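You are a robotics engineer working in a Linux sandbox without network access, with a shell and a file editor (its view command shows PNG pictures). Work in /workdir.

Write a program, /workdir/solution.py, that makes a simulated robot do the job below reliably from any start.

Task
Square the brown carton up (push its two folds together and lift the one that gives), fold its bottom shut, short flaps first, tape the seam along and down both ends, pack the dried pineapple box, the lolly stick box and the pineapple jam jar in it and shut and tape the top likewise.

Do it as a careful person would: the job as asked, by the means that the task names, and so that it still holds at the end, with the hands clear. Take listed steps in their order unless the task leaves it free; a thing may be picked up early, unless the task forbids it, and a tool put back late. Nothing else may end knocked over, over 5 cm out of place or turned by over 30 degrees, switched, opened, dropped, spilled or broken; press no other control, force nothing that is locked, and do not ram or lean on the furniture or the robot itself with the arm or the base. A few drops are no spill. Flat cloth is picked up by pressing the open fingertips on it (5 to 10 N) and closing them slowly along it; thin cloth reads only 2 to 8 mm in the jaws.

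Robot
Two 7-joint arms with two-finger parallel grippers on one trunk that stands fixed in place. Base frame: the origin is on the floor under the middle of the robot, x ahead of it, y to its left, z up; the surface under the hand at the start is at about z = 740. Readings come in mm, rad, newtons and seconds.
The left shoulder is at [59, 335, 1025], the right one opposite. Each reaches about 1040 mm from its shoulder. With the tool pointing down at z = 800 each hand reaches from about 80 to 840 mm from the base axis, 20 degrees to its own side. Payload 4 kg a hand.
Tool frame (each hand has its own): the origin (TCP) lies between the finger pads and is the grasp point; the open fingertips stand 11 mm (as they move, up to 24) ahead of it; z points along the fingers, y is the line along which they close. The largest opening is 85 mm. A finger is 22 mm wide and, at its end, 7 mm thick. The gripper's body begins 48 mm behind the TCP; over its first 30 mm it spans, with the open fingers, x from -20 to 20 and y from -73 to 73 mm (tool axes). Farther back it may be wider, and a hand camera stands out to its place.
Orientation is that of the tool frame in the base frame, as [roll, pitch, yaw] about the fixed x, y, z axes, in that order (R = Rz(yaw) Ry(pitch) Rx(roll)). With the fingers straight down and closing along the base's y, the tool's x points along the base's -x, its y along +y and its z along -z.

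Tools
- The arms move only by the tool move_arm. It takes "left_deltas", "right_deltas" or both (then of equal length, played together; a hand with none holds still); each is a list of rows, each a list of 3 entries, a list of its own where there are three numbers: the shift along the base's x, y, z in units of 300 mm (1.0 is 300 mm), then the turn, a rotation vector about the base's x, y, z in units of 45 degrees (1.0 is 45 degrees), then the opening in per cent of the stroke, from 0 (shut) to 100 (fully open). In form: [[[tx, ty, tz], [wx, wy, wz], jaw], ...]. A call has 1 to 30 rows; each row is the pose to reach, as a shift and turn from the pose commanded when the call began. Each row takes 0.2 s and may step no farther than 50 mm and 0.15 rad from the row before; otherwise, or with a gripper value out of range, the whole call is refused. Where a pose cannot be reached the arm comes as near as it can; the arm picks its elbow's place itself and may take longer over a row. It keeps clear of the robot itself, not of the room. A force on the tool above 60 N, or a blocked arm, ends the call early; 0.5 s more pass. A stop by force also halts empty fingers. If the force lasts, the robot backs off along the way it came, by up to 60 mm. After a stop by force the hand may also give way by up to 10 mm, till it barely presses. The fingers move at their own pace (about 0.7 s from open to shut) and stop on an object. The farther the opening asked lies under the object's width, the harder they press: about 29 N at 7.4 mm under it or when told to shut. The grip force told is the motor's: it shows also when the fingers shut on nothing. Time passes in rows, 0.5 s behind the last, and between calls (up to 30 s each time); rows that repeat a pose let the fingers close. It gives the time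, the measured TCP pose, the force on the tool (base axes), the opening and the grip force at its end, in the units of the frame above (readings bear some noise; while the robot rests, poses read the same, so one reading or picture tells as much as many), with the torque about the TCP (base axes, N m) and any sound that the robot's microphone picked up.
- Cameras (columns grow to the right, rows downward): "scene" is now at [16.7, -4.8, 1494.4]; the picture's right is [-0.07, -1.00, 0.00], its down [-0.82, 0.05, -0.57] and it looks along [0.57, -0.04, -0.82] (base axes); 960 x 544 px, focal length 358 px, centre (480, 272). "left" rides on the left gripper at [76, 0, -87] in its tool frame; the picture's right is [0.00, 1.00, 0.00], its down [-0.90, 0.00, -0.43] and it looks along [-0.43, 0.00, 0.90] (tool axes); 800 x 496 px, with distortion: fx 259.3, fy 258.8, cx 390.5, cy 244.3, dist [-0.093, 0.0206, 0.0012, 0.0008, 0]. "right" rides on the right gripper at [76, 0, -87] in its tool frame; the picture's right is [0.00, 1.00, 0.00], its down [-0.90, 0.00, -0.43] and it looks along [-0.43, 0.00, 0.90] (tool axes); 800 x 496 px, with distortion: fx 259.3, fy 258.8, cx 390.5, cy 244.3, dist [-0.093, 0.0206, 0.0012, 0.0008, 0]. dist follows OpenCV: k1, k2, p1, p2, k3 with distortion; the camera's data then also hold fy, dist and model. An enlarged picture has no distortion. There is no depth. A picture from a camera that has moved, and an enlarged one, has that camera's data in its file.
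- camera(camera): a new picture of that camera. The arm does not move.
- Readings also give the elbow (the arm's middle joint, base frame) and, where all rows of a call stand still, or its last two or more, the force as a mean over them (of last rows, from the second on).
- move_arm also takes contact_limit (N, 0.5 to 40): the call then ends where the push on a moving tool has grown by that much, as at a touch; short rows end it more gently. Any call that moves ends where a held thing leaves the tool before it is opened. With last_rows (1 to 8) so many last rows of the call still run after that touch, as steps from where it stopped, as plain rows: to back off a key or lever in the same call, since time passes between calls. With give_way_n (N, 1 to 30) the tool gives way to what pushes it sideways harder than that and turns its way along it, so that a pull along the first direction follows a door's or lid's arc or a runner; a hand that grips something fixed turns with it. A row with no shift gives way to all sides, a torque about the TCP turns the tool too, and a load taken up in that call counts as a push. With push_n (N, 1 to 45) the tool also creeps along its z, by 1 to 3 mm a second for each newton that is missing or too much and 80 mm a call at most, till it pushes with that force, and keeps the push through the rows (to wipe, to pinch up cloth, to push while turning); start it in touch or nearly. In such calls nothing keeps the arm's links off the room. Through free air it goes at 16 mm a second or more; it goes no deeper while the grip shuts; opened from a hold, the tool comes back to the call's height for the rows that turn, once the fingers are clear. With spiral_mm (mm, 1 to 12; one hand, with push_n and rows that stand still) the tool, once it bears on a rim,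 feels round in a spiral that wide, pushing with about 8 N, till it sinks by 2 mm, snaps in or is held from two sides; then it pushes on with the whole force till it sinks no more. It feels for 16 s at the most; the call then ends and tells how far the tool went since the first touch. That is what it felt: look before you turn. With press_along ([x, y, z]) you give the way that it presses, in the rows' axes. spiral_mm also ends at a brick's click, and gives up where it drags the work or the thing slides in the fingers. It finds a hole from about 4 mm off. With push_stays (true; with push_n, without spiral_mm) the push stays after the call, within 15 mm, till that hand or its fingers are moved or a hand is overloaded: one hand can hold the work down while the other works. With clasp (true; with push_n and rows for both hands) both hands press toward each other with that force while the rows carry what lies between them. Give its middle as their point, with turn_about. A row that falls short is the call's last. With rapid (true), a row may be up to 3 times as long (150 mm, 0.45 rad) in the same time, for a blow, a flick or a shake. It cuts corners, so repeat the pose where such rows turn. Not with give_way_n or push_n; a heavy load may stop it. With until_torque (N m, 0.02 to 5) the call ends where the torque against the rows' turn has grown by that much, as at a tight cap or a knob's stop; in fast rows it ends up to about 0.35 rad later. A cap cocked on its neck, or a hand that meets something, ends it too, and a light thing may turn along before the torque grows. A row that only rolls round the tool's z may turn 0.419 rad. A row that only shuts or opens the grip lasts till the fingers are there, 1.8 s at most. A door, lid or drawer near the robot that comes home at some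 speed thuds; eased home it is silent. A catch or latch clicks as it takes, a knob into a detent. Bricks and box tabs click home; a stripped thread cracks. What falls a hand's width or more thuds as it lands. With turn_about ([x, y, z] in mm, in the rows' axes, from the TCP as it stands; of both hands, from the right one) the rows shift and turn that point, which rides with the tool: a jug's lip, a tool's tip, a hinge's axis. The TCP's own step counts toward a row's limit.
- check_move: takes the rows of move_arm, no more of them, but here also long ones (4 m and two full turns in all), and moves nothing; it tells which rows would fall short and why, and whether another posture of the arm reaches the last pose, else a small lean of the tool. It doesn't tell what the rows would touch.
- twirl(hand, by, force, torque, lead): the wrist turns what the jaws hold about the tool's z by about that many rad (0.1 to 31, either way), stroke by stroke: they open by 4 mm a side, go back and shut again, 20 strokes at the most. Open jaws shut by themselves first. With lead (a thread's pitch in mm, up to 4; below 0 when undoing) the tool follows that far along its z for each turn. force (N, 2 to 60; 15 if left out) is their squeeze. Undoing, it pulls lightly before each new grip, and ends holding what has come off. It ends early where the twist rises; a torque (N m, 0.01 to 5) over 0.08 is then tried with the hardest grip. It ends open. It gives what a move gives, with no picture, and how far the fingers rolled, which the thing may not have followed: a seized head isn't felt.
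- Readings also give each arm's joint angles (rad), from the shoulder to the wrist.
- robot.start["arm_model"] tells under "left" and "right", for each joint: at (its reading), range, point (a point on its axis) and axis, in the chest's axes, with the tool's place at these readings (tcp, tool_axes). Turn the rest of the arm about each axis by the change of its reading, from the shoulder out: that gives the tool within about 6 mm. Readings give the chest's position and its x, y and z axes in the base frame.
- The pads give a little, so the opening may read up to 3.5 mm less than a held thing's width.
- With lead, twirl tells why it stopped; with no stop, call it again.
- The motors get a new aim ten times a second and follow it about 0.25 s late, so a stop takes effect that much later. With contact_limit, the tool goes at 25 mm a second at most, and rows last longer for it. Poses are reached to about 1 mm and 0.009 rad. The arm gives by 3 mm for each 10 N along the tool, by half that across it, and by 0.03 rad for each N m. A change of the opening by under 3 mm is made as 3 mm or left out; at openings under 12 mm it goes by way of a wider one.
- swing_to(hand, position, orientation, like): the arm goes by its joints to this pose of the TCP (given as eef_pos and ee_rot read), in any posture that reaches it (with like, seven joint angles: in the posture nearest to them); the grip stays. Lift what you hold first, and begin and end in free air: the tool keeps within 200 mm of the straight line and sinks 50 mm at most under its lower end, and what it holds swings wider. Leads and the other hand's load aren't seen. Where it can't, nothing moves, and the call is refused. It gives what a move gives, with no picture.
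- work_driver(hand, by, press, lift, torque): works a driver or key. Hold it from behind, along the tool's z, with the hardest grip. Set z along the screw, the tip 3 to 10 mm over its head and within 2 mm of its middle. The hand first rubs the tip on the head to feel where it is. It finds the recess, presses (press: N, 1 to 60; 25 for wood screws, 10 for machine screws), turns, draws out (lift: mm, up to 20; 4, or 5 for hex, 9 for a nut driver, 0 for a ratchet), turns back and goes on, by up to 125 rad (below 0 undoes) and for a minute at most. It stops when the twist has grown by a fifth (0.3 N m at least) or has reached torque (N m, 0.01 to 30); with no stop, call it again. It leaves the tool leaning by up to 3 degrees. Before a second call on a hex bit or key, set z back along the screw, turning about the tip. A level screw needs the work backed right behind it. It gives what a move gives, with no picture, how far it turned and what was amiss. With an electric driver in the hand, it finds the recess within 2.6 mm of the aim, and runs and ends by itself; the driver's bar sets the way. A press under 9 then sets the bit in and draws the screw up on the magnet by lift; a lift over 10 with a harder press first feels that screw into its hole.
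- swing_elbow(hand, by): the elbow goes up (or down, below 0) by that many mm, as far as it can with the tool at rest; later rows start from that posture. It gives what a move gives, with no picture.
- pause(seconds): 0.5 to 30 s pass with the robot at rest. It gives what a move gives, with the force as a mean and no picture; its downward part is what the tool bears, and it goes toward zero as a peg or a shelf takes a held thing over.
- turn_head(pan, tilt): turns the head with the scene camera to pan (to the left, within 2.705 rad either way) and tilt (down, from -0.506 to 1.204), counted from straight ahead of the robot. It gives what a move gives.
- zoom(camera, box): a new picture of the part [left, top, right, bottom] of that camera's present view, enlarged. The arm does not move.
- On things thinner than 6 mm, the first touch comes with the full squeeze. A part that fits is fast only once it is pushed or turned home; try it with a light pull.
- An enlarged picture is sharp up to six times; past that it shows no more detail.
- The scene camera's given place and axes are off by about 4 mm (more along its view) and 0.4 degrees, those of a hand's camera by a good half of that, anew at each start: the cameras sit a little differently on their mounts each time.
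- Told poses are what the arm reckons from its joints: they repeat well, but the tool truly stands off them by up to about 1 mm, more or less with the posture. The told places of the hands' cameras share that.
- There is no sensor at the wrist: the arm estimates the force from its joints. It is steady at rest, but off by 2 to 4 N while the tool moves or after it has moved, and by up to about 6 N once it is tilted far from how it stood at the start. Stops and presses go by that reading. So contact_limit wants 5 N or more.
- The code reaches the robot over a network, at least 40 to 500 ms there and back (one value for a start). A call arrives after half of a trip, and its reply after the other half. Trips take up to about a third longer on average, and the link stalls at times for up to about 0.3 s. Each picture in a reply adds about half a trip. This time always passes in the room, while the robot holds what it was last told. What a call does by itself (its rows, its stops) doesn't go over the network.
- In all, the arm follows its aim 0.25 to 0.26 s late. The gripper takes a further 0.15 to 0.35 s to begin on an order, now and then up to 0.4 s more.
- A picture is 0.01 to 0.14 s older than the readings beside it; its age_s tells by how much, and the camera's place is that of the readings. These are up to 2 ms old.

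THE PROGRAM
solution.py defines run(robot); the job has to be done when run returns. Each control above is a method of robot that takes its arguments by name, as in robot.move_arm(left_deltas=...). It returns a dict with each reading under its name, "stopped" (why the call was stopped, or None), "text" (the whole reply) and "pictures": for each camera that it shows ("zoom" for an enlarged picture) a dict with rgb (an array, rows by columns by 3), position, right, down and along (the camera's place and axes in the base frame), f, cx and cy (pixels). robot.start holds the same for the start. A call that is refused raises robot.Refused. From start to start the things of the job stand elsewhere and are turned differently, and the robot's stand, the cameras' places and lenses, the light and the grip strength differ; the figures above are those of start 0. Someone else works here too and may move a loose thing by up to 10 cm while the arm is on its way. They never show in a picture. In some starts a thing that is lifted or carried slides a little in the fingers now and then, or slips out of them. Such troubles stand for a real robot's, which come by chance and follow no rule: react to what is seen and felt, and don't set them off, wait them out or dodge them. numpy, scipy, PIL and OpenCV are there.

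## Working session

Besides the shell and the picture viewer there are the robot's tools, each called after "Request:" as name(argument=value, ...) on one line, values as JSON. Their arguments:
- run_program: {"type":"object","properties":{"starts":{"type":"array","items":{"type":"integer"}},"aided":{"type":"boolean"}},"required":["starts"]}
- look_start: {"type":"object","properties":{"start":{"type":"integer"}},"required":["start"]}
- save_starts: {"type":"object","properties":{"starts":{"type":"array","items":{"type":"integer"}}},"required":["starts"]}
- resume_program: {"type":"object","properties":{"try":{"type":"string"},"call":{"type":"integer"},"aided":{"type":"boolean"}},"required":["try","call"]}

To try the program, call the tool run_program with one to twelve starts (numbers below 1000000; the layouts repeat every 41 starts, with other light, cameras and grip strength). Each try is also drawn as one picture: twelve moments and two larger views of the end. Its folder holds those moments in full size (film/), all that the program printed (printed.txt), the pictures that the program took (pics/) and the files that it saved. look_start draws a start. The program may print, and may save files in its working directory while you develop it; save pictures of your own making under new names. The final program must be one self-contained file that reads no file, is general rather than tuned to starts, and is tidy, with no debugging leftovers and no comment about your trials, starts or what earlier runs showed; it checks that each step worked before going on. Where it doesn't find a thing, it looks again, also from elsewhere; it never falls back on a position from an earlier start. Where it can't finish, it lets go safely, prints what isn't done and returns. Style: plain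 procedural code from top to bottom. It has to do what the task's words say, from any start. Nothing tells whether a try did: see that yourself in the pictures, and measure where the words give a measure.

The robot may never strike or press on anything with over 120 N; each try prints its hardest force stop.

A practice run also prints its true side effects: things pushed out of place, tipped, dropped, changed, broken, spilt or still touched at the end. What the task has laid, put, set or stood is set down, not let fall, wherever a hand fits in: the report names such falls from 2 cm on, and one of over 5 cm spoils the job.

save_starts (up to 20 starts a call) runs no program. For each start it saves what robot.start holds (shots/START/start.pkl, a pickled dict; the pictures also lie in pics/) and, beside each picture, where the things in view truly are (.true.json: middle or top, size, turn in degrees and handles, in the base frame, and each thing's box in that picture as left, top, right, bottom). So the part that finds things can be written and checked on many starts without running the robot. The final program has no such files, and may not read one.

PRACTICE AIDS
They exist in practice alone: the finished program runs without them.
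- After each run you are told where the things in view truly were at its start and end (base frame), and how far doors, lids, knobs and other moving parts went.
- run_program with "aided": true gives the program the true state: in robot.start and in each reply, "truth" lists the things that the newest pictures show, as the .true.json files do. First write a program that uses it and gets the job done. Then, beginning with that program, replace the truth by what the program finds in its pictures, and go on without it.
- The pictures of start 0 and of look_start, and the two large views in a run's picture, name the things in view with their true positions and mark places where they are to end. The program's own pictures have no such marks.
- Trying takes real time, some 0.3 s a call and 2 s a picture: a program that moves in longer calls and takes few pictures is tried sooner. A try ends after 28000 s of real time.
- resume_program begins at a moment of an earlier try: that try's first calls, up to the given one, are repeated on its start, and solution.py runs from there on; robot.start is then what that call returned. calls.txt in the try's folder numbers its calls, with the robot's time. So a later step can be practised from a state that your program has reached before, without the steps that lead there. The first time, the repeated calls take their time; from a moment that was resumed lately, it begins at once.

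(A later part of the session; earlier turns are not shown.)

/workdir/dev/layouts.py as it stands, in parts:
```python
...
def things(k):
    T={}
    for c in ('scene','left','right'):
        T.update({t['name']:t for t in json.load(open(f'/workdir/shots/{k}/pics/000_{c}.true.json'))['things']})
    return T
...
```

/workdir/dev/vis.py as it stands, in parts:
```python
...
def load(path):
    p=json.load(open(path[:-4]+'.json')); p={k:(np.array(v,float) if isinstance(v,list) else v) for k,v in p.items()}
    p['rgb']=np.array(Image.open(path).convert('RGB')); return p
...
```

```bash
cd /workdir && cat dev/e3.py dev/e5.py dev/e6.py dev/e7.py dev/e12.py; cat dev/mk.sh dev/mock.py dev/vis.py dev/layouts.py
```

```text
def edge_pose(edge,out,t):
    z=-Z*cosd(t)-out*sind(t); R=frame(z,x=out)
    return edge+R[:,0]*11-z*24,R
def run(robot):
    init(robot)
    c=truth('brown carton'); a=math.radians(c['yaw']); ex=np.array([math.cos(a),math.sin(a),0]); ey=np.cross(Z,ex)
    o=np.array(c['centre'][:2]+[740.])
    C0=o+270*ex
    def B(f): return C0-ex*160*max(cosd(f),0)
    def sq(f): return np.interp(f,[12,20,30,40,50,60,90],[16,12,6,3,2,1,1])
    def PL(f,s=None):
        t=np.interp(f,[68,90],[0,40]); h=1.2+22*sind(t)
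        x=min(h*cosd(f)/sind(f)-3.5/sind(f) if f>60 else 99, -3.5*sind(f)+22*cosd(t)-(2.3+3.5*cosd(f))*cosd(t)/max(sind(t),1e-3) if t>10 else -3.5*sind(f))
        return edge_pose(B(f)-220*ex+ex*(x+(sq(f) if s is None else s))+Z*h,-ex,t)
    def PR(f,s=None):
        s=sq(f) if s is None else s
        w=np.interp(f,[45,80],[85,45]); t=np.interp(f,[12,40,68,80,110,135],[9,14,28,33,33,16])
        u=ex*cosd(f)+Z*sind(f); n=ex*sind(f)-Z*cosd(f)
        Cc=B(f)+Z*3.5+160*u
        z=-Z*cosd(t)-ex*sind(t); m=ex*cosd(t)-Z*sind(t)
        if f<=110:
            d=np.interp(f,[12,40,80,100,110],[1.5,8,15,17,21.5])
            e=Cc-Z*d if f<20 else Cc+3.5*n-d*u if f>=70 else Cc+ex*(3.5*sind(f)-(d-3.5*cosd(f))*math.tan(math.radians(t)))-Z*d
            p=e-ex*s-m*w/2
        else: p=Cc+Z*3.0-ex*30+m*w/2
        return p-z*tip(w),frame(z,x=-ey),w/0.85
    swing('left',*up(PL(2,-8),150)); swing('right',*up(PR(2,-8),150)[:2])
    move(left=(None,None,0))
    move(left=up(PL(2,-8),15),right=up(PR(2,-8),15))
    move(left=PL(2,-8),right=PR(2,-8),step=6)
    move(left=PL(2),right=PR(2),step=4); cs('push')
    for fs,st in [([4,8,12],3),([16,20,25,30,35,40],6),([50,60,68],10),([72,76,80,85,90],10),([95,100,105,110],8)]:
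        move(left=[PL(f) for f in fs],right=[PR(f) for f in fs],step=st); cs(fs[-1])
    cam('scene')
    p,R=S['cmd']['left']; move(left=[(p-ex*20,R),(p-ex*60-R[:,2]*100,R),(p-ex*60-R[:,2]*100+Z*120,R)],step=20); cs('leftoff')
    move(right=[PR(f) for f in np.linspace(110,131,6)],step=10); cs('top')
    move(right=[PR(f) for f in np.linspace(131,105,6)],step=10)
    p,R=S['cmd']['right']; move(right=[(p+Z*20+ex*15,R),(p+Z*50+ex*40,R)],step=10); cs('rest')
    move(right=(S['cmd']['right'][0]+Z*100+ex*40,None)); cam('scene')
    T=truth('brown carton'); o=np.array(T['centre'][:2]+[740.]); a=math.radians(T['yaw']); ex=np.array([math.cos(a),math.sin(a),0]); ey=np.cross(Z,ex)
    c0=o+Z*83.5; c1=o+Z*128.5+ex*-90
    def clasp(sg,c,ang,gap,off=np.zeros(3)):
        g=38; e=unit(ey-Z); z=-sg*ex*cosd(g)+e*sind(g); R=frame(z,x=-sg*ex)
        p=sg*ex*(113.5+gap)-z*tip(60)-R[:,0]*11+off
        Q=rot(ex,-ang); return c+Q@p,Q@R,60/.85
    for h,sg in (('left',-1),('right',1)):
        P=clasp(sg,c0,0,40); swing(h,P[0]+Z*150,P[1]); print(h,S['last'][h+'_joint angles'])
    both=lambda *a:dict(left=clasp(-1,*a),right=clasp(1,*a))
    move(**both(c0,0,40)); move(**both(c0,0,5),step=15); move(**both(c0,0,-7),step=4); cs('clasp'); cam('scene')
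    move(**both(c0+Z*75,0,-7),step=15); cs('lift')
    n=8; ct=[(c0+(c1-c0)*k/n)*[1,1,0]+Z*(740+160) for k in range(n+1)]
    move(left=[clasp(-1,ct[k],90*k/n,-7) for k in range(n+1)],right=[clasp(1,ct[k],90*k/n,-7) for k in range(n+1)],step=15,ang=0.06); cs('turned'); cam('scene')
    print(S['last']['left_joint angles'],S['last']['right_joint angles'])
    move(**both(c1,90,-7),step=6); cs('down')
    move(**both(c1,90,30),step=8); cs('free')
    move(**both(c1+Z*150,90,60)); cam('scene'); print(truth())
def clasp(sg,c,ex,ang,gap,w=66):
    ey=np.cross(Z,ex); g=38; e=unit(ey-Z); z=-sg*ex*cosd(g)+e*sind(g); R=frame(z,x=-sg*ex)
    p=sg*ex*(113.5+gap)-z*tip(w)-R[:,0]*11
    Q=rot(ex,-ang); return c+Q@p,Q@R,w/.85
def run(robot):
    init(robot); cam('scene')
    T=truth('brown carton'); o=np.array(T['centre'][:2]+[740.]); a=math.radians(T['yaw']); ex=np.array([math.cos(a),math.sin(a),0]); ey=np.cross(Z,ex)
    lean=160*cosd(phi()); c0=o+Z*81; c1=o+Z*128.5-ex*110
    L=lambda c,a,g:clasp(-1,c,ex,a,g); Rr=lambda c,a,g:clasp(1,c,ex,a,g)
    P=L(c0,0,20); swing('left',P[0]+Z*150,P[1]); P=Rr(c0,0,lean+30); swing('right',P[0]+Z*150,P[1])
    move(left=L(c0,0,20),right=Rr(c0,0,lean+30)); cs('near')
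    move(left=L(c0,0,-5),right=Rr(c0,0,lean*.6),step=10); cs('a')
    c0=c0+Z*3
    move(left=L(c0,0,-5),right=Rr(c0,0,5),step=6); cs('b')
    move(left=L(c0,0,-8),right=Rr(c0,0,-8),step=4); cs('clasp'); cam('scene')
    both=lambda *a:dict(left=L(*a),right=Rr(*a))
    move(**both(c0+Z*75,0,-8),step=15); cs('lift')
    n=8; ct=[(c0+(c1-c0)*k/n)*[1,1,0]+Z*(740+160) for k in range(n+1)]
    move(left=[L(ct[k],90*k/n,-8) for k in range(n+1)],right=[Rr(ct[k],90*k/n,-8) for k in range(n+1)],step=15,ang=0.06); cs('turned'); cam('scene')
    move(**both(c1,90,-8),step=6); cs('down')
    move(**both(c1,90,30),step=8); cs('free')
    move(**both(c1+Z*200,90,60)); cam('scene'); cs('end'); print({k:(v.get('pivot'),v.get('centre')) for k,v in truth().items() if 'carton' in k})
def run(robot):
    init(robot); cam('scene'); c,ex,ey=box()
    F=lambda sg,a,gap=0:flap_pose(c+sg*ex*112+Z*44,sg*ex,a,60,float(np.interp(a,[130,170],[25,0])),gap)
    for h,sg in (('left',-1),('right',1)):
        P=F(sg,0,20); swing(h,P[0]+Z*60,P[1])
    move(left=F(-1,0,20),right=F(1,0,20),step=15)
    def go(a0,a1,**k):
        As=np.linspace(a0,a1,int(abs(a1-a0)/15)+2); move(left=[F(-1,a) for a in As],right=[F(1,a) for a in As],step=k.get('step',12))
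        T=truth(); print(a1,T['brown carton left bottom flap']['now'],T['brown carton right bottom flap']['now'],force('left'),force('right'))
    go(0,120); go(120,35)
    for k in range(3): go(35,120); go(120,35)
    go(35,120); robot.pause(seconds=10); go(120,35); print('held 10')
    go(35,120); robot.pause(seconds=30); go(120,35); print('held 30')
    go(35,120); robot.pause(seconds=30); robot.pause(seconds=30); robot.pause(seconds=30); go(120,35); print('held 90')
    go(35,135); go(135,35); go(35,150); go(150,45); cam('scene')
def run(robot):
    init(robot,{'left':0,'right':0}); cam('scene'); c,ex,ey=box(); print(c,ex)
    J=lambda:print(S['last']['left_joint angles'],S['last']['right_joint angles'])
    E=lambda sg,a,dz=0:edge_press(c,ex,ey,sg,a,dz)
    P=E(-1,0,80)
    swing('left',P[0]+[0,100,0],P[1],like=[.3,.6,-1,1.8,.4,1.,-1])
    J(); RA=frame(-Z,x=ey); A=c+ey*45+Z*(44+1.75+11)
    move(left=P,right=(A+Z*110,RA,100)); J()
    move(left=E(-1,0,20),right=(A+Z*35,RA),step=20)
    move(right=(A-Z*8,RA),step=8); cs('A')
    for As in ([0],[5,10,20],[30,40],[50,58]):
        move(left=[E(-1,a) for a in As],step=5); cs(As[-1])
    cam('scene')
    move(right=[(A+Z*110,RA),E(1,0,40)],step=20); cs('Aoff')
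    move(left=[E(-1,a) for a in (70,80,90)],step=6); cs(90); J()
    move(right=E(1,0,15))
    for As in ([0],[5,10,20],[30,40],[50,60,70,80,90]):
        move(right=[E(1,a) for a in As],step=5); cs(As[-1])
    cam('scene'); S['last']=robot.pause(seconds=10)
    move(left=[E(-1,a,12) for a in (80,60,45)]+[E(-1,45,70)],right=[E(1,a,12) for a in (80,60,45)]+[E(1,45,70)],step=15); cs('rest')
    move(right=([450,-560,1050],frame(-Z,x=[1,0,0]),60),left=(S['cmd']['left'][0]+[0,150,0],None,100)); cam('scene'); c,ex,ey=box(); print(c,ex)
    H=c+ex*45+Z*49.75
    move(left=[hold_pose(H+Z*110,ex,ey,42),hold_pose(H+Z*50,ex,ey,42)],step=25); cs('over')
    move(left=hold_pose(H,ex,ey,42),step=8); cs('0'); move(left=hold_pose(H-Z*8,ex,ey,42),step=8); cs('-8'); J(); cam('scene'); cam('left')
    take_gun(); cam('right'); cam('scene')
def main(robot):
    init(robot,{'left':100,'right':0}); S['vs']=-1; S['gunheld']=1; S['carry']=1
    cam('scene'); c,ex,ey=box(); top=c+Z*49.75
    p,R=S['cmd']['right']; move(right=(p,rot(R[:,1],52)@R),ang=.06); hold()
    H=top+ex*45; H2=top-ex*85; HP=lambda h:hold_pose(H2+Z*h,ex,ey,90,62)
    move(left=[hold_pose(H+Z*80,ex,ey,42),HP(80),HP(20)],step=20); move(left=HP(-7),step=8); cs('hold'); print(S['last']['left_joint angles'])
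    S['box']=c,ex,ey=box(); top=c+Z*49.75
    def G(a,h,th): return gun_pose(top+ex*a+Z*h,ex,th)
    gs('before'); move(right=G(280,50,85),step=30); gs('a'); move(right=G(20,45,78),step=30); gs('b'); hold()
    move(right=G(-18,30,78),step=15); st('over'); cam('left')
    for a,h,th in ((-18,8,78),(0,8,78),(20,8,80),(40,8,82),(60,8,82),(80,8,82),(106,8,82),(112,14,82),(126,14,50),(131,0,20),(131,-6,5),(126,-6,5),(122,-6,5),(119,-6,5),(119,-16,5),(119,-26,5),(119,-36,5),(119,-46,5),(119,-56,5),(119,-70,5)):
        move(right=G(a,h,th),step=5,ang=.06); st((a,h,th))
    print(S['last']['right_joint angles'])
    move(right=[G(135,-70,5),G(200,-50,45)],step=10); st('off')
    move(right=G(300,30,80)); move(left=HP(80),step=10); cs('left off'); cam('left')
    p,R=look_pose(top+ex*113-Z*40,-ex*.7+ey*.7-Z*.5,330,[0,0,1]); cam('scene')
    move(right=gun_pose(top+ex*260-ey*120+Z*20,ex,70)); zat(top+ex*113-Z*30,110,'right')
#!/bin/bash
cd /workdir; cat "$@" > solution.py; python3 -m py_compile solution.py
python3 dev/mock.py 2>&1 | tail -4
"dry run: catches python errors and refused rows before a real run"
import sys,pickle,json,glob,runpy,math,io,contextlib,numpy as np
from scipy.spatial.transform import Rotation as Rot
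class Refused(Exception): pass
class R:
    Refused=Refused
    def __init__(s):
        s.start=pickle.load(open('/workdir/shots/38/start.pkl','rb'))
        s.truth=json.load(open(glob.glob('/workdir/shots/38/pics/*scene*.true.json')[0]))
        if isinstance(s.truth,dict): s.truth=s.truth['things']
        for n in ('right bottom flap','right top flap','right wall'): s.truth.append(dict(s.truth[-4],name='brown carton '+n))
        s.start['truth']=s.truth; s.st={k:v for k,v in s.start.items() if k!='pictures'}; s.st['text']=''; s.st['stopped']=None
    def move_arm(s,**k):
        for h in ('left','right'):
            d=k.get(h+'_deltas')
            if d is None: continue
            assert 1<=len(d)<=30; json.dumps(d); p0=np.zeros(3); r0=Rot.identity()
            for t,w,j in d:
                p=np.array(t)*300; r=Rot.from_rotvec(np.array(w)*math.pi/4); m=3 if k.get('rapid') else 1
                assert np.linalg.norm(p-p0)<=50*m and (r*r0.inv()).magnitude()<=.15*m and 0<=j<=100,(h,p-p0,j); p0,r0=p,r
            s.st[h+'_eef_pos']=list(np.array(s.st[h+'_eef_pos'])+p0); s.st[h+'_ee_rot']=list((r0*Rot.from_euler('xyz',s.st[h+'_ee_rot'])).as_euler('xyz')); s.st[h+'_opening']=j*.85
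        return dict(s.st)
    def swing_to(s,hand,position,orientation,like=None):
        json.dumps([position,orientation,like]); s.st[hand+'_eef_pos']=position; s.st[hand+'_ee_rot']=orientation; return dict(s.st)
    def pause(s,seconds): return dict(s.st)
    def turn_head(s,pan,tilt): return dict(s.st)
    def swing_elbow(s,hand,by): return dict(s.st)
    def check_move(s,**k): return dict(text='',stopped=None)
    def camera(s,camera): return dict(pictures={camera:s.start['pictures'][camera]},truth=s.truth,text='',stopped=None)
    def zoom(s,camera,box): json.dumps(box); return dict(pictures={'zoom':s.start['pictures']['scene']},truth=s.truth,text='',stopped=None)
import os; os.makedirs('/tmp/mock',exist_ok=True); os.chdir('/tmp/mock')
with contextlib.redirect_stdout(io.StringIO()): runpy.run_path('/workdir/solution.py')['run'](R())
print('mock ok')
import numpy as np, json, cv2
from PIL import Image
def load(path):
    p=json.load(open(path[:-4]+'.json')); p={k:(np.array(v,float) if isinstance(v,list) else v) for k,v in p.items()}
    p['rgb']=np.array(Image.open(path).convert('RGB')); return p
def project(p,P):
    P=np.asarray(P,float)-p['position']
    z=P@p['along']; z=np.where(z>1,z,np.nan); x=P@p['right']/z; y=P@p['down']/z
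    if 'dist' in p:
        k1,k2,p1,p2,k3=p['dist']; r=x*x+y*y; g=1+r*(k1+r*(k2+r*k3))
        x,y=x*g+2*p1*x*y+p2*(r+2*x*x), y*g+p1*(r+2*y*y)+2*p2*x*y
    return np.stack([p['cx']+p['f']*x,p['cy']+p.get('fy',p['f'])*y],-1)
def ray(p,uv):
    uv=np.asarray(uv,float); xd=(uv[...,0]-p['cx'])/p['f']; yd=(uv[...,1]-p['cy'])/p.get('fy',p['f']); x,y=xd,yd
    if 'dist' in p:
        k1,k2,p1,p2,k3=p['dist']
        for _ in range(30):
            r=x*x+y*y; g=1+r*(k1+r*(k2+r*k3))
            x,y=(xd-2*p1*x*y-p2*(r+2*x*x))/g,(yd-p1*(r+2*y*y)-2*p2*x*y)/g
    return x[...,None]*p['right']+y[...,None]*p['down']+p['along']
def hit(p,uv,z):
    d=ray(p,uv); return p['position']+d*((z-p['position'][2])/d[...,2])[...,None]
def ortho(p,o,ex,ey,xr,yr,s):
    xs=np.arange(xr[0],xr[1],s); ys=np.arange(yr[0],yr[1],s)
    P=np.asarray(o,float)+xs[None,:,None]*np.asarray(ex,float)+ys[:,None,None]*np.asarray(ey,float)
    uv=np.nan_to_num(project(p,P),nan=-9).astype(np.float32)
    return cv2.remap(p['rgb'],uv[...,0],uv[...,1],cv2.INTER_CUBIC)
def grid(im,xr,yr,s,d=20):
    im=im.copy()
    for x in range(int(np.ceil(xr[0]/d)*d),int(xr[1]),d):
        c=int(round((x-xr[0])/s)); im[::3,c]=(0,255,255); cv2.putText(im,str(x),(c+2,10),0,0.35,(255,255,0))
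    for y in range(int(np.ceil(yr[0]/d)*d),int(yr[1]),d):
        c=int(round((y-yr[0])/s)); im[c,::3]=(0,255,255); cv2.putText(im,str(y),(2,c-2),0,0.35,(255,255,0))
    return im
import json,numpy as np
def rect(t,size=None):
    a=np.radians(t['yaw']); u=np.array([np.cos(a),np.sin(a)]); v=np.array([-u[1],u[0]]); s=size or t['size']; c=np.array(t['centre'][:2])
    return np.array([c+u*i*s[0]/2+v*j*s[1]/2 for i in(-1,1) for j in(-1,1)])
def things(k):
    T={}
    for c in ('scene','left','right'):
        T.update({t['name']:t for t in json.load(open(f'/workdir/shots/{k}/pics/000_{c}.true.json'))['things']})
    return T
if __name__=='__main__':
  for k in range(41):
    T=things(k); c=T['brown carton']; g=T.get('red tape gun'); t=T['teal goods tray']; l=T.get('carton leaflet'); I=lambda t:(int(t['centre'][0]),int(t['centre'][1]),int(t['yaw']))
    print(k,'c',*I(c),'|t',*I(t),int(rect(t)[:,1].min()),'|g',*(I(g)+(int(rect(g)[:,1].max()),) if g else ''),'|l',*(I(l) if l else ''))
```

```bash
cd /workdir && python3 dev/layouts.py; python3 - <<'E'
import json
T=json.load(open('shots/0/pics/000_scene.true.json'))
for t in T['things']: print({k:v for k,v in t.items() if k!='box'})
print([k for k in T if k!='things'])
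E
```

```text
0 c 475 -175 -84 |t 588 130 -166 -17 |g 455 -505 -9 -419 |l 815 -288 -99
1 c 496 -42 -99 |t 574 242 130 89 |g 469 -438 -2 -370 |l 810 -150 -90
2 c 445 -242 -87 |t 610 124 161 -28 |g |l 819 -329 -86
3 c 450 -184 -100 |t 588 153 82 45 |g 477 -572 -1 -506 |l 815 -261 -94
4 c 452 -191 -102 |t 538 182 69 51 |g 493 -582 -6 -503 |l 816 -288 -82
5 c 383 -141 -107 |t 498 133 -89 40 |g 427 -586 21 -472 |l 761 -200 -89
6 c 412 -158 -68 |t 381 162 -143 4 |g |l 761 -130 -91
7 c 420 -42 -104 |t 492 262 -125 113 |g 436 -408 5 -332 |l 763 -142 -96
8 c 440 -177 -116 |t 501 125 141 -32 |g 441 -595 5 -519 |l 766 -244 -90
9 c 420 -25 -78 |t 386 273 50 120 |g |l
10 c 450 -170 -69 |t 414 127 -46 -28 |g 406 -589 10 -500 |l 759 -314 -89
11 c 510 -240 -127 |t 526 182 -160 29 |g |l 812 -262 -89
12 c 417 -217 -80 |t 546 108 -30 -49 |g 447 -650 -3 -579 |l 760 -305 -85
13 c 400 -220 -90 |t 407 43 -109 -84 |g 410 -640 10 -551 |l 760 -300 -90
14 c 439 -129 -79 |t 431 165 -46 9 |g 494 -504 5 -428 |l 814 -252 -87
15 c 485 -117 -90 |t 489 173 -99 63 |g 519 -517 -1 -451 |l
16 c 460 -205 -87 |t 517 130 -48 -23 |g 498 -574 20 -462 |l 816 -245 -92
17 c 389 -179 -87 |t 337 98 -7 -41 |g 442 -532 8 -448 |l 759 -279 -94
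18 c 427 -37 -80 |t 419 267 159 113 |g |l 765 -138 -90
19 c 406 -38 -105 |t 377 256 9 113 |g |l 760 -52 -98
20 c 468 -145 -95 |t 507 193 56 45 |g 451 -510 18 -403 |l 819 -190 -86
21 c 432 -72 -110 |t 368 202 104 83 |g 386 -520 9 -434 |l 766 -72 -104
22 c 442 -102 -88 |t 482 208 -105 87 |g 439 -468 25 -346 |l 760 -278 -77
23 c 542 -2 -104 |t 621 256 -94 157 |g 545 -377 -13 -281 |l 861 -89 -90
24 c 514 -124 -107 |t 529 222 -24 66 |g 525 -519 -2 -451 |l 863 -204 -96
25 c 415 -173 -120 |t 516 188 -144 29 |g 424 -560 -16 -457 |l 769 -257 -94
26 c 471 -138 -127 |t 423 134 105 13 |g |l 810 -301 -96
27 c 450 -119 -68 |t 567 159 101 45 |g |l 763 -259 -88
28 c 418 -148 -81 |t 516 210 -86 111 |g 448 -575 32 -440 |l 762 -144 -101
29 c 503 -13 -113 |t 497 325 -151 167 |g 549 -421 31 -288 |l
30 c 503 -144 -113 |t 464 174 142 16 |g 489 -621 25 -499 |l 811 -226 -81
31 c 509 -174 -112 |t 611 124 -158 -30 |g 537 -527 2 -459 |l
32 c 447 -170 -80 |t 457 181 68 48 |g 435 -569 7 -488 |l 810 -249 -96
33 c 505 -119 -82 |t 542 149 -4 13 |g 473 -511 25 -389 |l 810 -213 -96
34 c 469 -222 -97 |t 497 69 -152 -88 |g 493 -583 18 -476 |l 815 -276 -96
35 c 472 -58 -123 |t 454 224 92 129 |g 483 -507 -8 -423 |l 814 -218 -101
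36 c 513 -82 -112 |t 528 156 -95 55 |g |l
37 c 475 -83 -81 |t 583 203 113 69 |g 468 -544 -5 -468 |l 814 -212 -92
38 c 451 -170 -90 |t 460 150 103 33 |g 460 -590 10 -501 |l 810 -250 -90
39 c 455 -23 -110 |t 451 273 -28 115 |g 401 -387 6 -308 |l 759 -157 -95
40 c 392 -122 -51 |t 518 176 63 36 |g 432 -537 24 -417 |l 764 -257 -77
{'name': 'brown carton', 'centre': [475.0, -175.0, 742.0], 'size': [220.0, 96.0, 4.0], 'yaw': -84.0, 'tilt': 0, 'foot_top_z': [740.0, 743.0]}
{'name': 'dried pineapple box', 'centre': [589.0, 125.0, 764.0], 'size': [120.0, 52.0, 40.0], 'yaw': -166.0, 'tilt': 0, 'foot_top_z': [744.0, 784.0]}
{'name': 'brown carton inside', 'top': [433.0, -179.0, 823.0], 'size': [208.0, 148.0], 'yaw': -84.0}
{'name': 'lolly stick box', 'centre': [569.0, 207.0, 759.0], 'size': [125.0, 45.0, 30.0], 'yaw': -166.0, 'tilt': 0, 'foot_top_z': [744.0, 774.0]}
{'name': 'pineapple jam jar', 'centre': [608.0, 47.0, 774.0], 'size': [52.0, 52.0, 60.0], 'yaw': -166.0, 'tilt': 0, 'foot_top_z': [744.0, 804.0]}
{'name': 'brown carton back wall', 'centre': [492.0, -334.0, 751.0], 'moves': 'turns', 'axis': [-0.99, -0.11, 0.0], 'pivot': [504.0, -443.0, 749.0], 'now': 178.0, 'shut_open': [90.0, 0.0]}
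{'name': 'teal goods tray', 'centre': [588.0, 130.0, 745.0], 'size': [180.0, 260.0, 11.0], 'yaw': -166.0, 'tilt': 0, 'foot_top_z': [740.0, 751.0]}
{'name': 'brown carton back bottom flap', 'centre': [404.0, -343.0, 751.0], 'handles': [[375.0, -382.0, 751.0]], 'moves': 'turns', 'axis': [0.11, -0.99, 0.0], 'pivot': [444.0, -339.0, 751.0], 'now': 0.0, 'shut_open': [90.0, 0.0]}
{'name': 'brown carton back top flap', 'centre': [580.0, -324.0, 751.0], 'handles': [[613.0, -321.0, 751.0]], 'moves': 'turns', 'axis': [-0.11, 0.99, 0.0], 'pivot': [540.0, -328.0, 751.0], 'now': 0.0, 'shut_open': [90.0, 0.0]}
{'name': 'red tape gun', 'centre': [455.0, -505.0, 769.0], 'size': [307.0, 125.0, 58.0], 'yaw': -9.0, 'tilt': 0, 'foot_top_z': [740.0, 798.0], 'handles': [[360.0, -507.0, 769.0]]}
{'name': 'brown carton front bottom flap', 'centre': [387.0, -184.0, 742.0], 'handles': [[351.0, -152.0, 742.0]], 'moves': 'turns', 'axis': [-0.11, 0.99, 0.0], 'pivot': [427.0, -180.0, 742.0], 'now': 0.0, 'shut_open': [90.0, 0.0]}
{'name': 'brown carton left wall', 'centre': [472.0, -145.0, 748.0], 'moves': 'turns', 'axis': [-0.99, -0.11, 0.0], 'pivot': [481.0, -224.0, 749.0], 'now': 2.0, 'shut_open': [90.0, 0.0]}
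{'name': 'brown carton front top flap', 'centre': [564.0, -165.0, 742.0], 'handles': [[596.0, -162.0, 742.0]], 'moves': 'turns', 'axis': [0.11, -0.99, 0.0], 'pivot': [523.0, -169.0, 742.0], 'now': 0.0, 'shut_open': [90.0, 0.0]}
{'name': 'brown carton left bottom flap', 'centre': [388.0, -154.0, 748.0], 'handles': [[358.0, -182.0, 749.0]], 'moves': 'turns', 'axis': [0.11, -0.99, 0.03], 'pivot': [428.0, -149.0, 748.0], 'now': 0.0, 'shut_open': [90.0, 0.0]}
{'name': 'brown carton left top flap', 'centre': [557.0, -136.0, 748.0], 'handles': [[589.0, -132.0, 748.0]], 'moves': 'turns', 'axis': [-0.11, 0.99, -0.03], 'pivot': [516.0, -140.0, 748.0], 'now': 0.0, 'shut_open': [90.0, 0.0]}
{'name': 'carton leaflet', 'centre': [815.0, -288.0, 873.0], 'size': [420.0, 193.0, 265.0], 'yaw': -99.0, 'tilt': 0, 'foot_top_z': [740.0, 1005.0]}
['time_s']
```

View /workdir/start0/pics/000_scene.png

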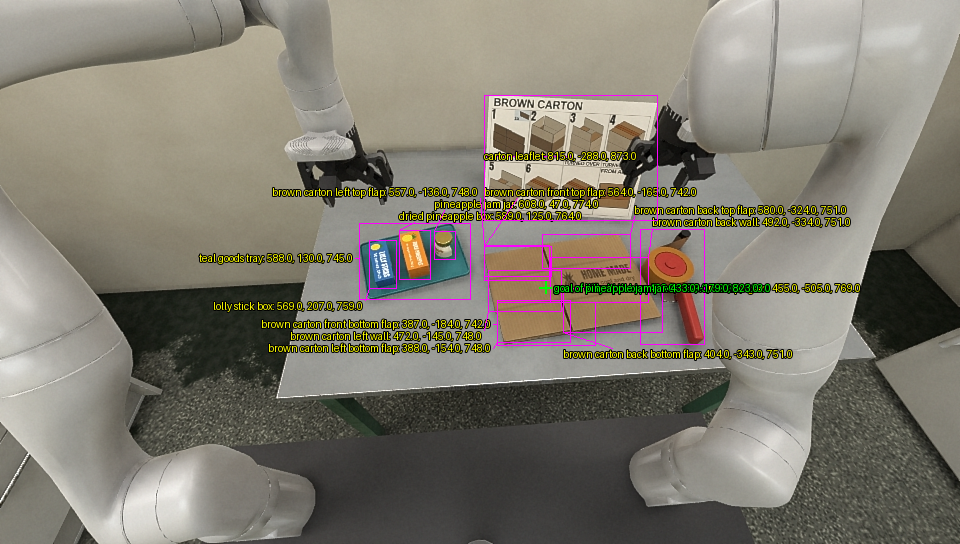

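```bash
cd /workdir && cat > dev/clear.py <<'E'
import sys; sys.path.insert(0,'dev')
from layouts import *
import cv2
im=np.full((6*300,7*260,3),255,np.uint8)
def poly(c,yaw,pts):
    a=np.radians(yaw); u=np.array([np.cos(a),np.sin(a)]); v=np.array([-u[1],u[0]])
    return np.array([np.array(c[:2])+u*p[0]+v*p[1] for p in pts])
box=lambda a,b,c,d:[(a,c),(b,c),(b,d),(a,d)]
W,H=330,170
im=np.full((9*H,5*W,3),255,np.uint8)
for k in range(41):
    T=things(k); ox,oy=(k%5)*W,(k//5)*H
    def dr(P,col):
        q=np.stack([ox+(520-P[:,1])/4.2,oy+(860-P[:,0])/4.2],1).round().astype(np.int32); cv2.polylines(im,[q],True,col,1,cv2.LINE_AA)
    c=T['brown carton']; dr(poly(c['centre'],c['yaw'],box(-110,270,-128,128)),(0,80,160)); dr(poly(c['centre'],c['yaw'],box(-110,270,-48,48)),(0,80,160))
    t=T['teal goods tray']; dr(poly(t['centre'],t['yaw'],box(-90,90,-130,130)),(160,160,0))
    for n in ('dried pineapple box','lolly stick box','pineapple jam jar'):
        t=T[n]; s=t['size']; dr(poly(t['centre'],t['yaw'],box(-s[0]/2,s[0]/2,-s[1]/2,s[1]/2)),(0,140,255))
    g=T.get('red tape gun')
    if g:
        dr(poly(g['centre'],g['yaw'],box(-153,-22,-27,-5)),(0,0,255)); dr(poly(g['centre'],g['yaw'],[(38+53*np.cos(a),9+53*np.sin(a)) for a in np.arange(0,6.3,.4)]),(0,0,255)); dr(poly(g['centre'],g['yaw'],box(90,154,-62,-20)),(0,0,255))
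    l=T.get('carton leaflet')
    if l: dr(poly(l['centre'],l['yaw'],box(-210,210,-96,96)),(100,100,100))
    for P in ([[400,-335],[400,335]],): 
        for p in P: cv2.circle(im,(int(ox+(520-p[1])/4.2),int(oy+(860-p[0])/4.2)),2,(0,0,0),-1)
    cv2.putText(im,str(k),(ox+3,oy+14),0,.5,(0,0,0)); cv2.rectangle(im,(ox,oy),(ox+W,oy+H),(200,200,200))
cv2.imwrite('/tmp/lay.png',im)
E
python3 dev/clear.py; ls runs pics; ls runs/004*/ runs/004*/pics | head -40
```

```text
pics:

runs:
004_start0
005_start0
006_start38
007_start38
008_start38
009_start38
010_start38
011_start38
012_start38
013_start38
014_start38
015_start38
016_start38
017_start38
018_start38
019_start38
020_start38
021_start38
022_start38
023_start38
024_start38
025_start38
026_start38
027_start38
028_start38
029_start38
030_start38
031_start38
032_start38
033_start38
034_start38
035_start38
036_start38
037_start38
038_start38
039_start38
runs/004_start0/:
calls.txt
film
film.png
pics
printed.txt
solution.py

runs/004_start0/pics:
000_left.json
000_left.png
000_right.json
000_right.png
000_scene.json
000_scene.png
002_zoom.json
002_zoom.png
003_zoom.json
003_zoom.png
004_zoom.json
004_zoom.png
005_zoom.json
005_zoom.png
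006_right.json
006_right.png
```

View /tmp/lay.png

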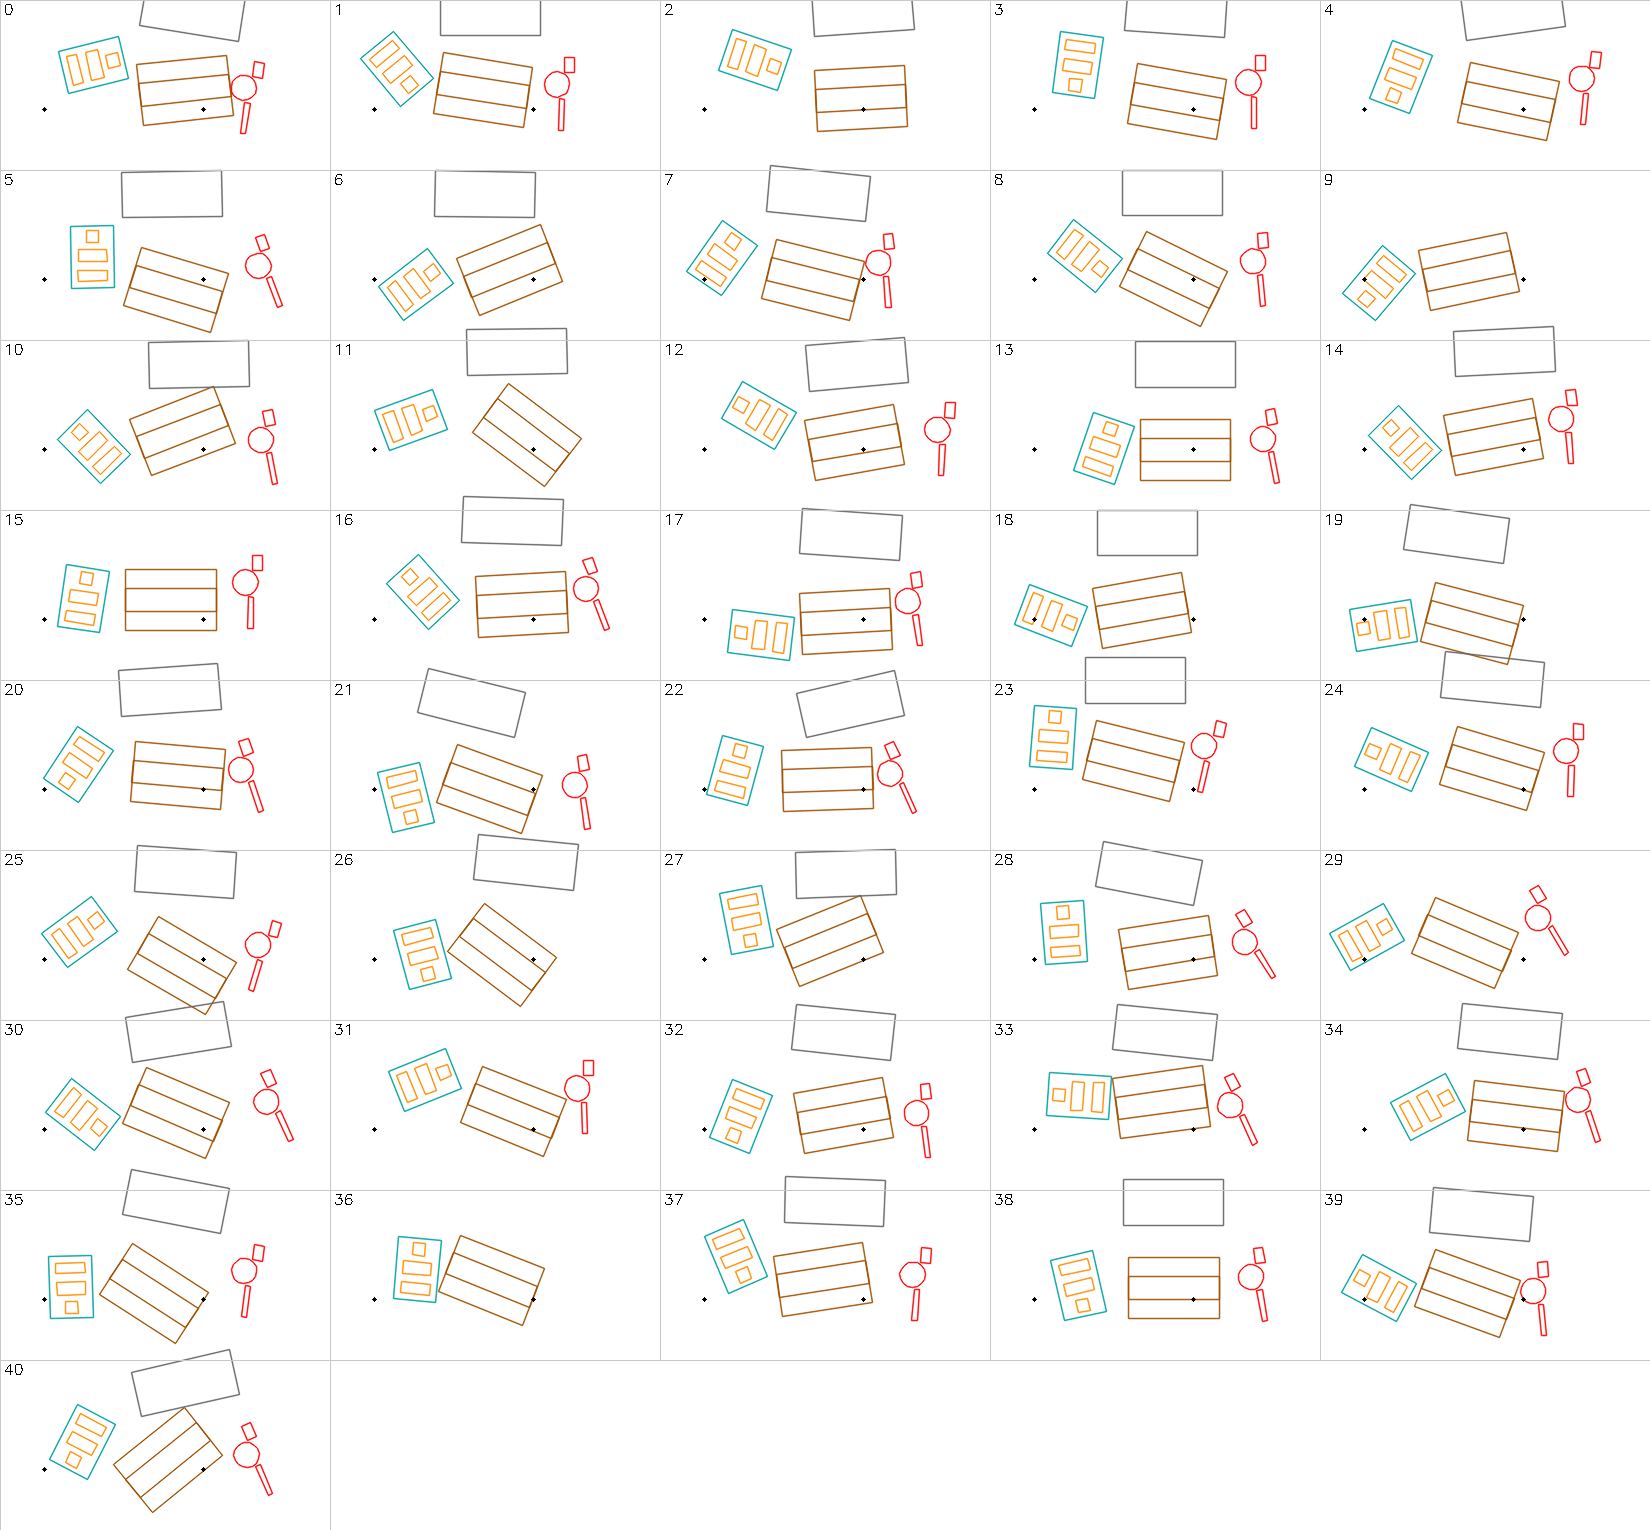

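```bash
cd /workdir && grep -h -B1 -A1 "STOP" runs/0*/printed.txt | cut -c1-260 | head -50; grep -h "out of reach" runs/0*/printed.txt | cut -c1-500 | head -3; python3 - <<'E'
import sys,pickle; sys.path.insert(0,'dev')
from layouts import *
import numpy as np
for k in range(41):
    T=things(k); c=T['brown carton']; a=np.radians(c['yaw']); ex=np.array([np.cos(a),np.sin(a),0]); ey=np.array([-ex[1],ex[0],0])
    o=np.array(c['centre']); f=lambda n:np.round([ (np.array(T[n]['centre'])-o)@e for e in (ex,ey)]).astype(int).tolist() if n in T else None
    s=pickle.load(open(f'shots/{k}/start.pkl','rb'))
    if k<4 or abs((f('brown carton back wall') or [160])[0]-160)>5 or (f('brown carton back bottom flap') or [0,-1])[1]>0: print(k,f('brown carton back wall'),f('brown carton back bottom flap'))
    if k%4==0: print(k,s['left_eef_pos'],s['left_ee_rot'],s['left_joint angles'][6],s['right_eef_pos'],s['right_ee_rot'],s['right_joint angles'][6],s['head pan, tilt'] if 'head pan, tilt' in s else '')
print(s.keys()); print(s['pictures']['scene'].keys())
E
```

```text
 t17.7 c[451.0, -170.0, 742.0] yaw-90.0 tilt0 z[740.0, 743.0] lw:2 bw:178 ltf:0 lbf:0 bbf:0 btf:0 ftf:0 fbf:0 |l [450.6 -22.5 778.2] F[-2.2  0.8 -0.8] |r [ 450.5 -463.1  779.9] F[ 0.6 -0.4 -0.5] 
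  STOP stopped in row 1 (left hand): the force on the tool changed by as much as was asked; the commanded pose now lies on the row's line, as far along as the tool got
touch t19.0 c[451.0, -170.0, 742.0] yaw-90.0 tilt0 z[740.0, 743.0] lw:2 bw:178 ltf:0 lbf:0 bbf:0 btf:0 ftf:0 fbf:0 |l [450.9 -22.9 773.1] F[-1.6  1.9 -1.8] |r [ 450.6 -462.9  780.3] F[ 0.5 -0.3 -0.8] ["stopped in row 1 (left hand): the force on the tool change
up t19.9 c[451.0, -170.0, 742.0] yaw-90.0 tilt0 z[740.0, 743.0] lw:2 bw:178 ltf:0 lbf:0 bbf:0 btf:0 ftf:0 fbf:0 |l [451.  -22.6 775.4] F[-2.   1.2 -2.5] |r [ 450.5 -462.9  780.2] F[ 0.5 -0.3 -0.9] 
  STOP stopped in row 1 (right hand): the force on the tool changed by as much as was asked; the commanded pose now lies on the row's line, as far along as the tool got
touch t21.6 c[451.0, -170.0, 742.0] yaw-90.0 tilt0 z[740.0, 743.0] lw:2 bw:178 ltf:0 lbf:0 bbf:0 btf:0 ftf:0 fbf:0 |l [451.1 -22.7 775.4] F[-1.6  1.3 -1.8] |r [ 449.6 -462.6  763.8] F[0.9 0.2 1.4] ["stopped in row 1 (right hand): the force on the tool changed 
--
110 t35.7 c[451.0, -324.0, 748.0] yaw-90.0 tilt3 z[740.0, 756.0] bw:69 lw:111 |l [ 450.9 -188.   766.5] F[-0.2  1.4 -1.1] |r [ 451.4 -385.6  907.6] F[ 1.7 -1.8  5.2] 
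  STOP stopped in row 3 (right hand): the held thing left the tool; the comma
leftoff t37.1 c[451.0, -325.0, 742.0] yaw-90.0 tilt0 z[740.0, 743.0] bw:72 lw:108 |l [ 450.9 -148.6  781. ] F[-1.5  1.9 -1.9] |r [ 451.3 -386.6  905.6] F[ 2.6 -0.5  2.7] 
150 t40.9 c[453.0, -335.0, 747.0] yaw-91.0 tilt3 z[740.0, 754.0] bw:45 lw:135 |l [ 455.7 -135.6  768.1] F[  0.5  18.3 -22. ] |r [ 453.6 -311.   868. ] F[ -3.1 -26.8  52.2] 
  STOP stopped in row 8 (right hand): the held thing left the tool; the comma
 at65 t46.8 c[450.0, -335.0, 742.0] yaw-90.0 tilt0 z[740.0, 744.0] bw:85 ftf:0 lw:95 |l [ 451.5 -147.5  781. ] F[-1.3  1.7 -1.7] |r [ 451.  -416.2  908.9] F[-0.9  0.5  7.4] 
 at110 t50.4 c[451.0, -321.0, 742.0] yaw-90.0 tilt0 z[740.0, 743.0] bw:74 ftf:0 lw:106 |l [ 451.6 -147.4  781. ] F[-0.9  1.7 -1.8] |r [ 451.2 -385.6  906.9] F[0.8 0.1 4.1] 
  STOP stopped in row 6 (right hand): the held thing left the tool; the comma
150 t52.6 c[451.0, -321.0, 742.0] yaw-90.0 tilt0 z[740.0, 743.0] bw:64 ftf:0 lw:116 |l [ 451.7 -147.4  781. ] F[-0.9  1.7 -1.7] |r [ 451.3 -360.9  900.7] F[1.3 0.  0.2] 
--
 at110 t84.7 c[451.0, -325.0, 742.0] yaw-90.0 tilt0 z[740.0, 743.0] bbf:0 btf:0 bw:72 ftf:0 lbf:-0 ltf:-0 lw:108 |l [ 451.7 -147.5  781. ] F[-0.9  2.3 -0.3] |r [ 451.  -385.5  905.8] F[1.9 0.2 3.4] 
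  STOP stopped in row 19 (right hand): the force on the tool passed its limit
165 t89.0 c[454.0, -333.0, 745.0] yaw-91.0 tilt2 z[740.0, 750.0] bbf:0 btf:0 bw:45 ftf:0 lbf:-0 ltf:-0 lw:135 |l [ 457.7 -132.3  764.7] F[ 1.8  3.4 -5.7] |r [ 454.3 -312.9  873.1] F[-2.8 -6.9 19. ] ['stops so far: 1, the hardest at 70 N']
  STOP stopped in row 5 (right hand): the force on the tool passed its limit 
  STOP stopped in row 4 (right hand): the held thing left the tool; the comma
 at65 t91.9 c[454.0, -338.0, 742.0] yaw-91.0 tilt0 z[740.0, 744.0] bbf:0 btf:0 bw:45 fbf:0 ftf:0 lbf:-0 ltf:-0 lw:135 |l [ 458.  -132.1  764.5] F[-0.5  2.  -1.4] |r [ 453.5 -336.2  875.9] F[ 0.7 -0.6  2.5] ['stops so far: 2, the hardest at 76 N']
 at110 t96.6 c[454.0, -333.0, 742.0] yaw-91.0 tilt0 z[740.0, 743.0] bbf:0 btf:0 bw:69 fbf:0 ftf:0 lbf:-0 ltf:-0 lw:111 |l [ 458.1 -132.   764.5] F[-0.3  2.4 -2.3] |r [ 450.7 -386.1  905. ] F[2.1 0.1 0.9] ['stops so far: 2, the hardest at 76 N']
  STOP stopped in row 18 (right hand): the force on the tool passed its limit
174 t100.7 c[457.0, -324.0, 742.0] yaw-91.0 tilt0 z[740.0, 743.0] bbf:0 btf:0 bw:45 fbf:0 ftf:0 lbf:-0 ltf:-0 lw:135 |l [ 461.3 -126.5  766.4] F[-1.3  3.8 -0.9] |r [ 455.  -303.7  864.3] F[-2.7 -3.  16.1] ['stops so far: 3, the hardest at 76 N']
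  STOP stopped in row 4 (right hand): the force on the tool passed its limit 
  STOP stopped in row 5 (right hand): the held thing left the tool; the comma
 at65 t104.2 c[457.0, -331.0, 742.0] yaw-91.0 tilt0 z[740.0, 743.0] bbf:0 btf:0 bw:45 fbf:0 ftf:0 lbf:-0 ltf:-0 lw:135 |l [ 461.7 -126.5  766.6] F[-1.   2.6 -1.1] |r [ 454.1 -338.8  875.4] F[ 2.4 -0.3 -0.1] ['stops so far: 4, the hardest at 76 N']
--
rest 132 60 92.5 92.3
  STOP stopped in row 8 (right hand): the held thing left the tool; the commanded pose is now the measured one
leftoff t314.1 c[454.0, -329.0, 742.0] yaw-90.0 tilt0 z[740.0, 743.0] lw:109 |l [451.1 -63.3 964. ] F[-1.   1.6 -2.8] |r [ 451.3 -388.5  905.3] F[2.4 0.2 0.9] 
--
high t22.2 {'centre': [467.0, -588.0, 992.0], 'yaw': 10.0, 'tilt': 36, 'foot_top_z': [878.0, 1106.0], 'handles': [[395.0, -618.0, 1047.0]]} R [ 423.7 -613.  1018.9] F [-0.3 -0.6 -3.8] T [-0.06, 0.17, 0.08] o 22.1 20.5 
  STOP stopped in row 4 (left hand): the force on the tool changed by as much as was asked; the commanded pose now lies on the row's line, as far along as the tool got
[400.4 -99.8 771.5]
--
near t34.6 {'centre': [506.0, -419.0, 905.0], 'yaw': 10.0, 'tilt': 67, 'foot_top_z': [742.0, 1067.0], 'handles': [[459.0, -443.0, 984.0]]} R [ 473.6 -438.3  945.5] F [-0.3 -0.1  1.2] T [-0.27, -0.16, 0.11] o 22.1 20.7 
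  STOP stopped in row 5 (right hand): the force on the tool changed by as much as was asked; the commanded pose now lies on the row's line, as far along as the tool got
touch t36.1 {'centre': [506.0, -420.0, 902.0], 'yaw': 10.0, 'tilt': 67, 'foot_top_z': [739.0, 1064.0], 'handles': [[459.0, -443.0, 980.0]]} R [ 473.6 -438.5  941.9] F [ 0.5 -0.3 -0.9] T [-0.17, 0.24, 0.04] o 22.1 20.2 
--
vert t18.8 grip@ [-135.6  -15.1  -32.7] ang 104.9 dv 15.5 low 825.0 F [ 1.8 -1.2 -3.8] T [0.15, 0.15, 0.11] o 22.1 20.3 
  STOP stopped in row 5 (left hand): the force on the tool changed by as much as was asked; the commanded pose now lies on the row's line, as far along as the tool got
use t30.4 grip@ [-135.   -15.3  -33. ] ang 104.6 dv 14.9 low 811.0 F [ 1.8 -1.  -3.8] T [0.24, 0.33, 0.03] o 22.1 20.7 
--
near t31.6 grip@ [-135.2  -15.   -32.3] ang 105.8 dv 14.9 low 764.0 F [ 0.6 -0.1 -2.6] T [0.0, 0.29, -0.14] o 22.1 20.2 
  STOP stopped in row 9 (right hand): the force on the tool changed by as much as was asked; the commanded pose now lies on the row's line, as far along as the tool got
touch t34.1 grip@ [-135.4  -12.2  -32.3] ang 105.4 dv 12.1 low 747.0 F [ 1.5 -0.1 -2.1] T [0.3, 0.21, -0.08] o 22.1 21.0 
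--
  OFF right [ -75.9 -255.1  -17. ] 1.134 [ 0.4 -0.6 -5.5] ['right hand out of reach, approached as far as the arm can: row 9 (row 9: joint 6, 7 at its end (1 is at the shoulder); short by 20.0 mm and 0.087 rad)']
use t32.5 {'centre': [504.0, -418.0, 986.0], 'yaw': 19.0, 'tilt': 72, 'foot_top_z': [821.0, 1151.0], 'handles': [[464.0, -446.0, 1068.0]]} R [ 473.6 -438.2 1029. ] F [ 0.4 -0.6 -5.5] T [0.09, 0.0, 0.04] o 22.1 20.7 ['right hand out of reach, approached as far as the arm can: row 9 (row 9: joint 6, 7 at its end (1 is at the shoulder); short by 20.0 mm and 0.087 rad)']
  OFF right [ -34.9 -112.7   -1.1] 0.507 [1.1 0.3 0.9] ['right hand out of reach, approached as far as the arm can: row 11 (row 11: joint 6, 7 at its end (1 is at the shoulder); short by 6.0 mm and 0.035 rad)']
0 [160, 0] [160, -88]
0 [509.8, 186.9, 1035.5] [-3.14, 0.0, 3.141] 2.513 [491.0, -353.8, 1054.3] [-3.14, -0.002, -3.14] -2.62 [-0.066, 0.96]
1 [160, 1] [160, -88]
2 [160, 2] [161, -88]
3 [159, 1] [160, -89]
4 [520.2, 157.3, 997.6] [-3.141, 0.0, -3.14] 2.512 [478.5, -257.5, 1059.9] [3.141, 0.0, -3.142] 2.553 [0.007, 0.969]
8 [439.2, 135.2, 1069.8] [-3.141, 0.0, -3.141] 2.515 [450.4, -304.5, 1090.6] [-3.142, 0.002, 3.142] 2.532 [-0.155, 1.023]
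12 [445.0, 116.3, 1080.7] [3.14, 0.0, 3.141] 2.52 [509.7, -388.4, 1037.3] [-3.14, 0.0, -3.14] -2.553 [-0.005, 1.019]
16 [521.7, 152.2, 1030.9] [-3.142, 0.0, 3.142] 2.487 [451.7, -302.1, 1074.5] [3.141, 0.0, -3.141] 2.482 [-0.36, 1.045]
20 [485.9, 242.6, 1026.0] [3.142, -0.002, -3.142] 2.791 [477.6, -258.6, 1088.3] [3.14, -0.002, 3.142] 2.492 [-0.112, 1.021]
24 [514.5, 174.2, 1015.4] [-3.141, 0.0, -3.14] 2.492 [521.8, -151.5, 1003.6] [3.138, 0.0, -3.14] 2.477 [0.002, 0.965]
28 [490.7, 233.3, 1010.7] [3.142, 0.0, -3.14] 2.716 [503.2, -207.0, 995.7] [-3.14, 0.003, 3.138] 2.496 [-0.052, 0.988]
32 [506.5, 196.1, 1037.1] [3.142, 0.0, -3.141] 2.615 [491.2, -233.4, 1018.7] [3.141, 0.002, 3.141] 2.463 [-0.15, 1.066]
36 [406.3, 215.2, 1092.8] [3.141, 0.002, 3.141] 2.307 [423.5, -179.8, 1062.4] [3.138, 0.0, 3.142] 2.532 [-0.084, 0.99]
40 [434.1, 151.6, 1077.8] [3.141, 0.0, 3.141] 2.48 [471.5, -270.5, 1087.3] [3.142, 0.002, -3.141] 2.519 [-0.129, 1.058]
dict_keys(['stopped', 'text', 'clock', 'left_eef_pos', 'left_ee_rot', 'left_wrist_force', 'left_wrist_torque', 'left_opening', 'left_grip_force', 'left_joint angles', 'left_elbow', 'right_eef_pos', 'right_ee_rot', 'right_wrist_force', 'right_wrist_torque', 'right_opening', 'right_grip_force', 'right_joint angles', 'right_elbow', 'chest position', 'chest axes', 'head pan, tilt', 'pictures', 'arm_model'])
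dict_keys(['position', 'right', 'down', 'along', 'f', 'cx', 'cy', 'age_s', 'rgb'])
```

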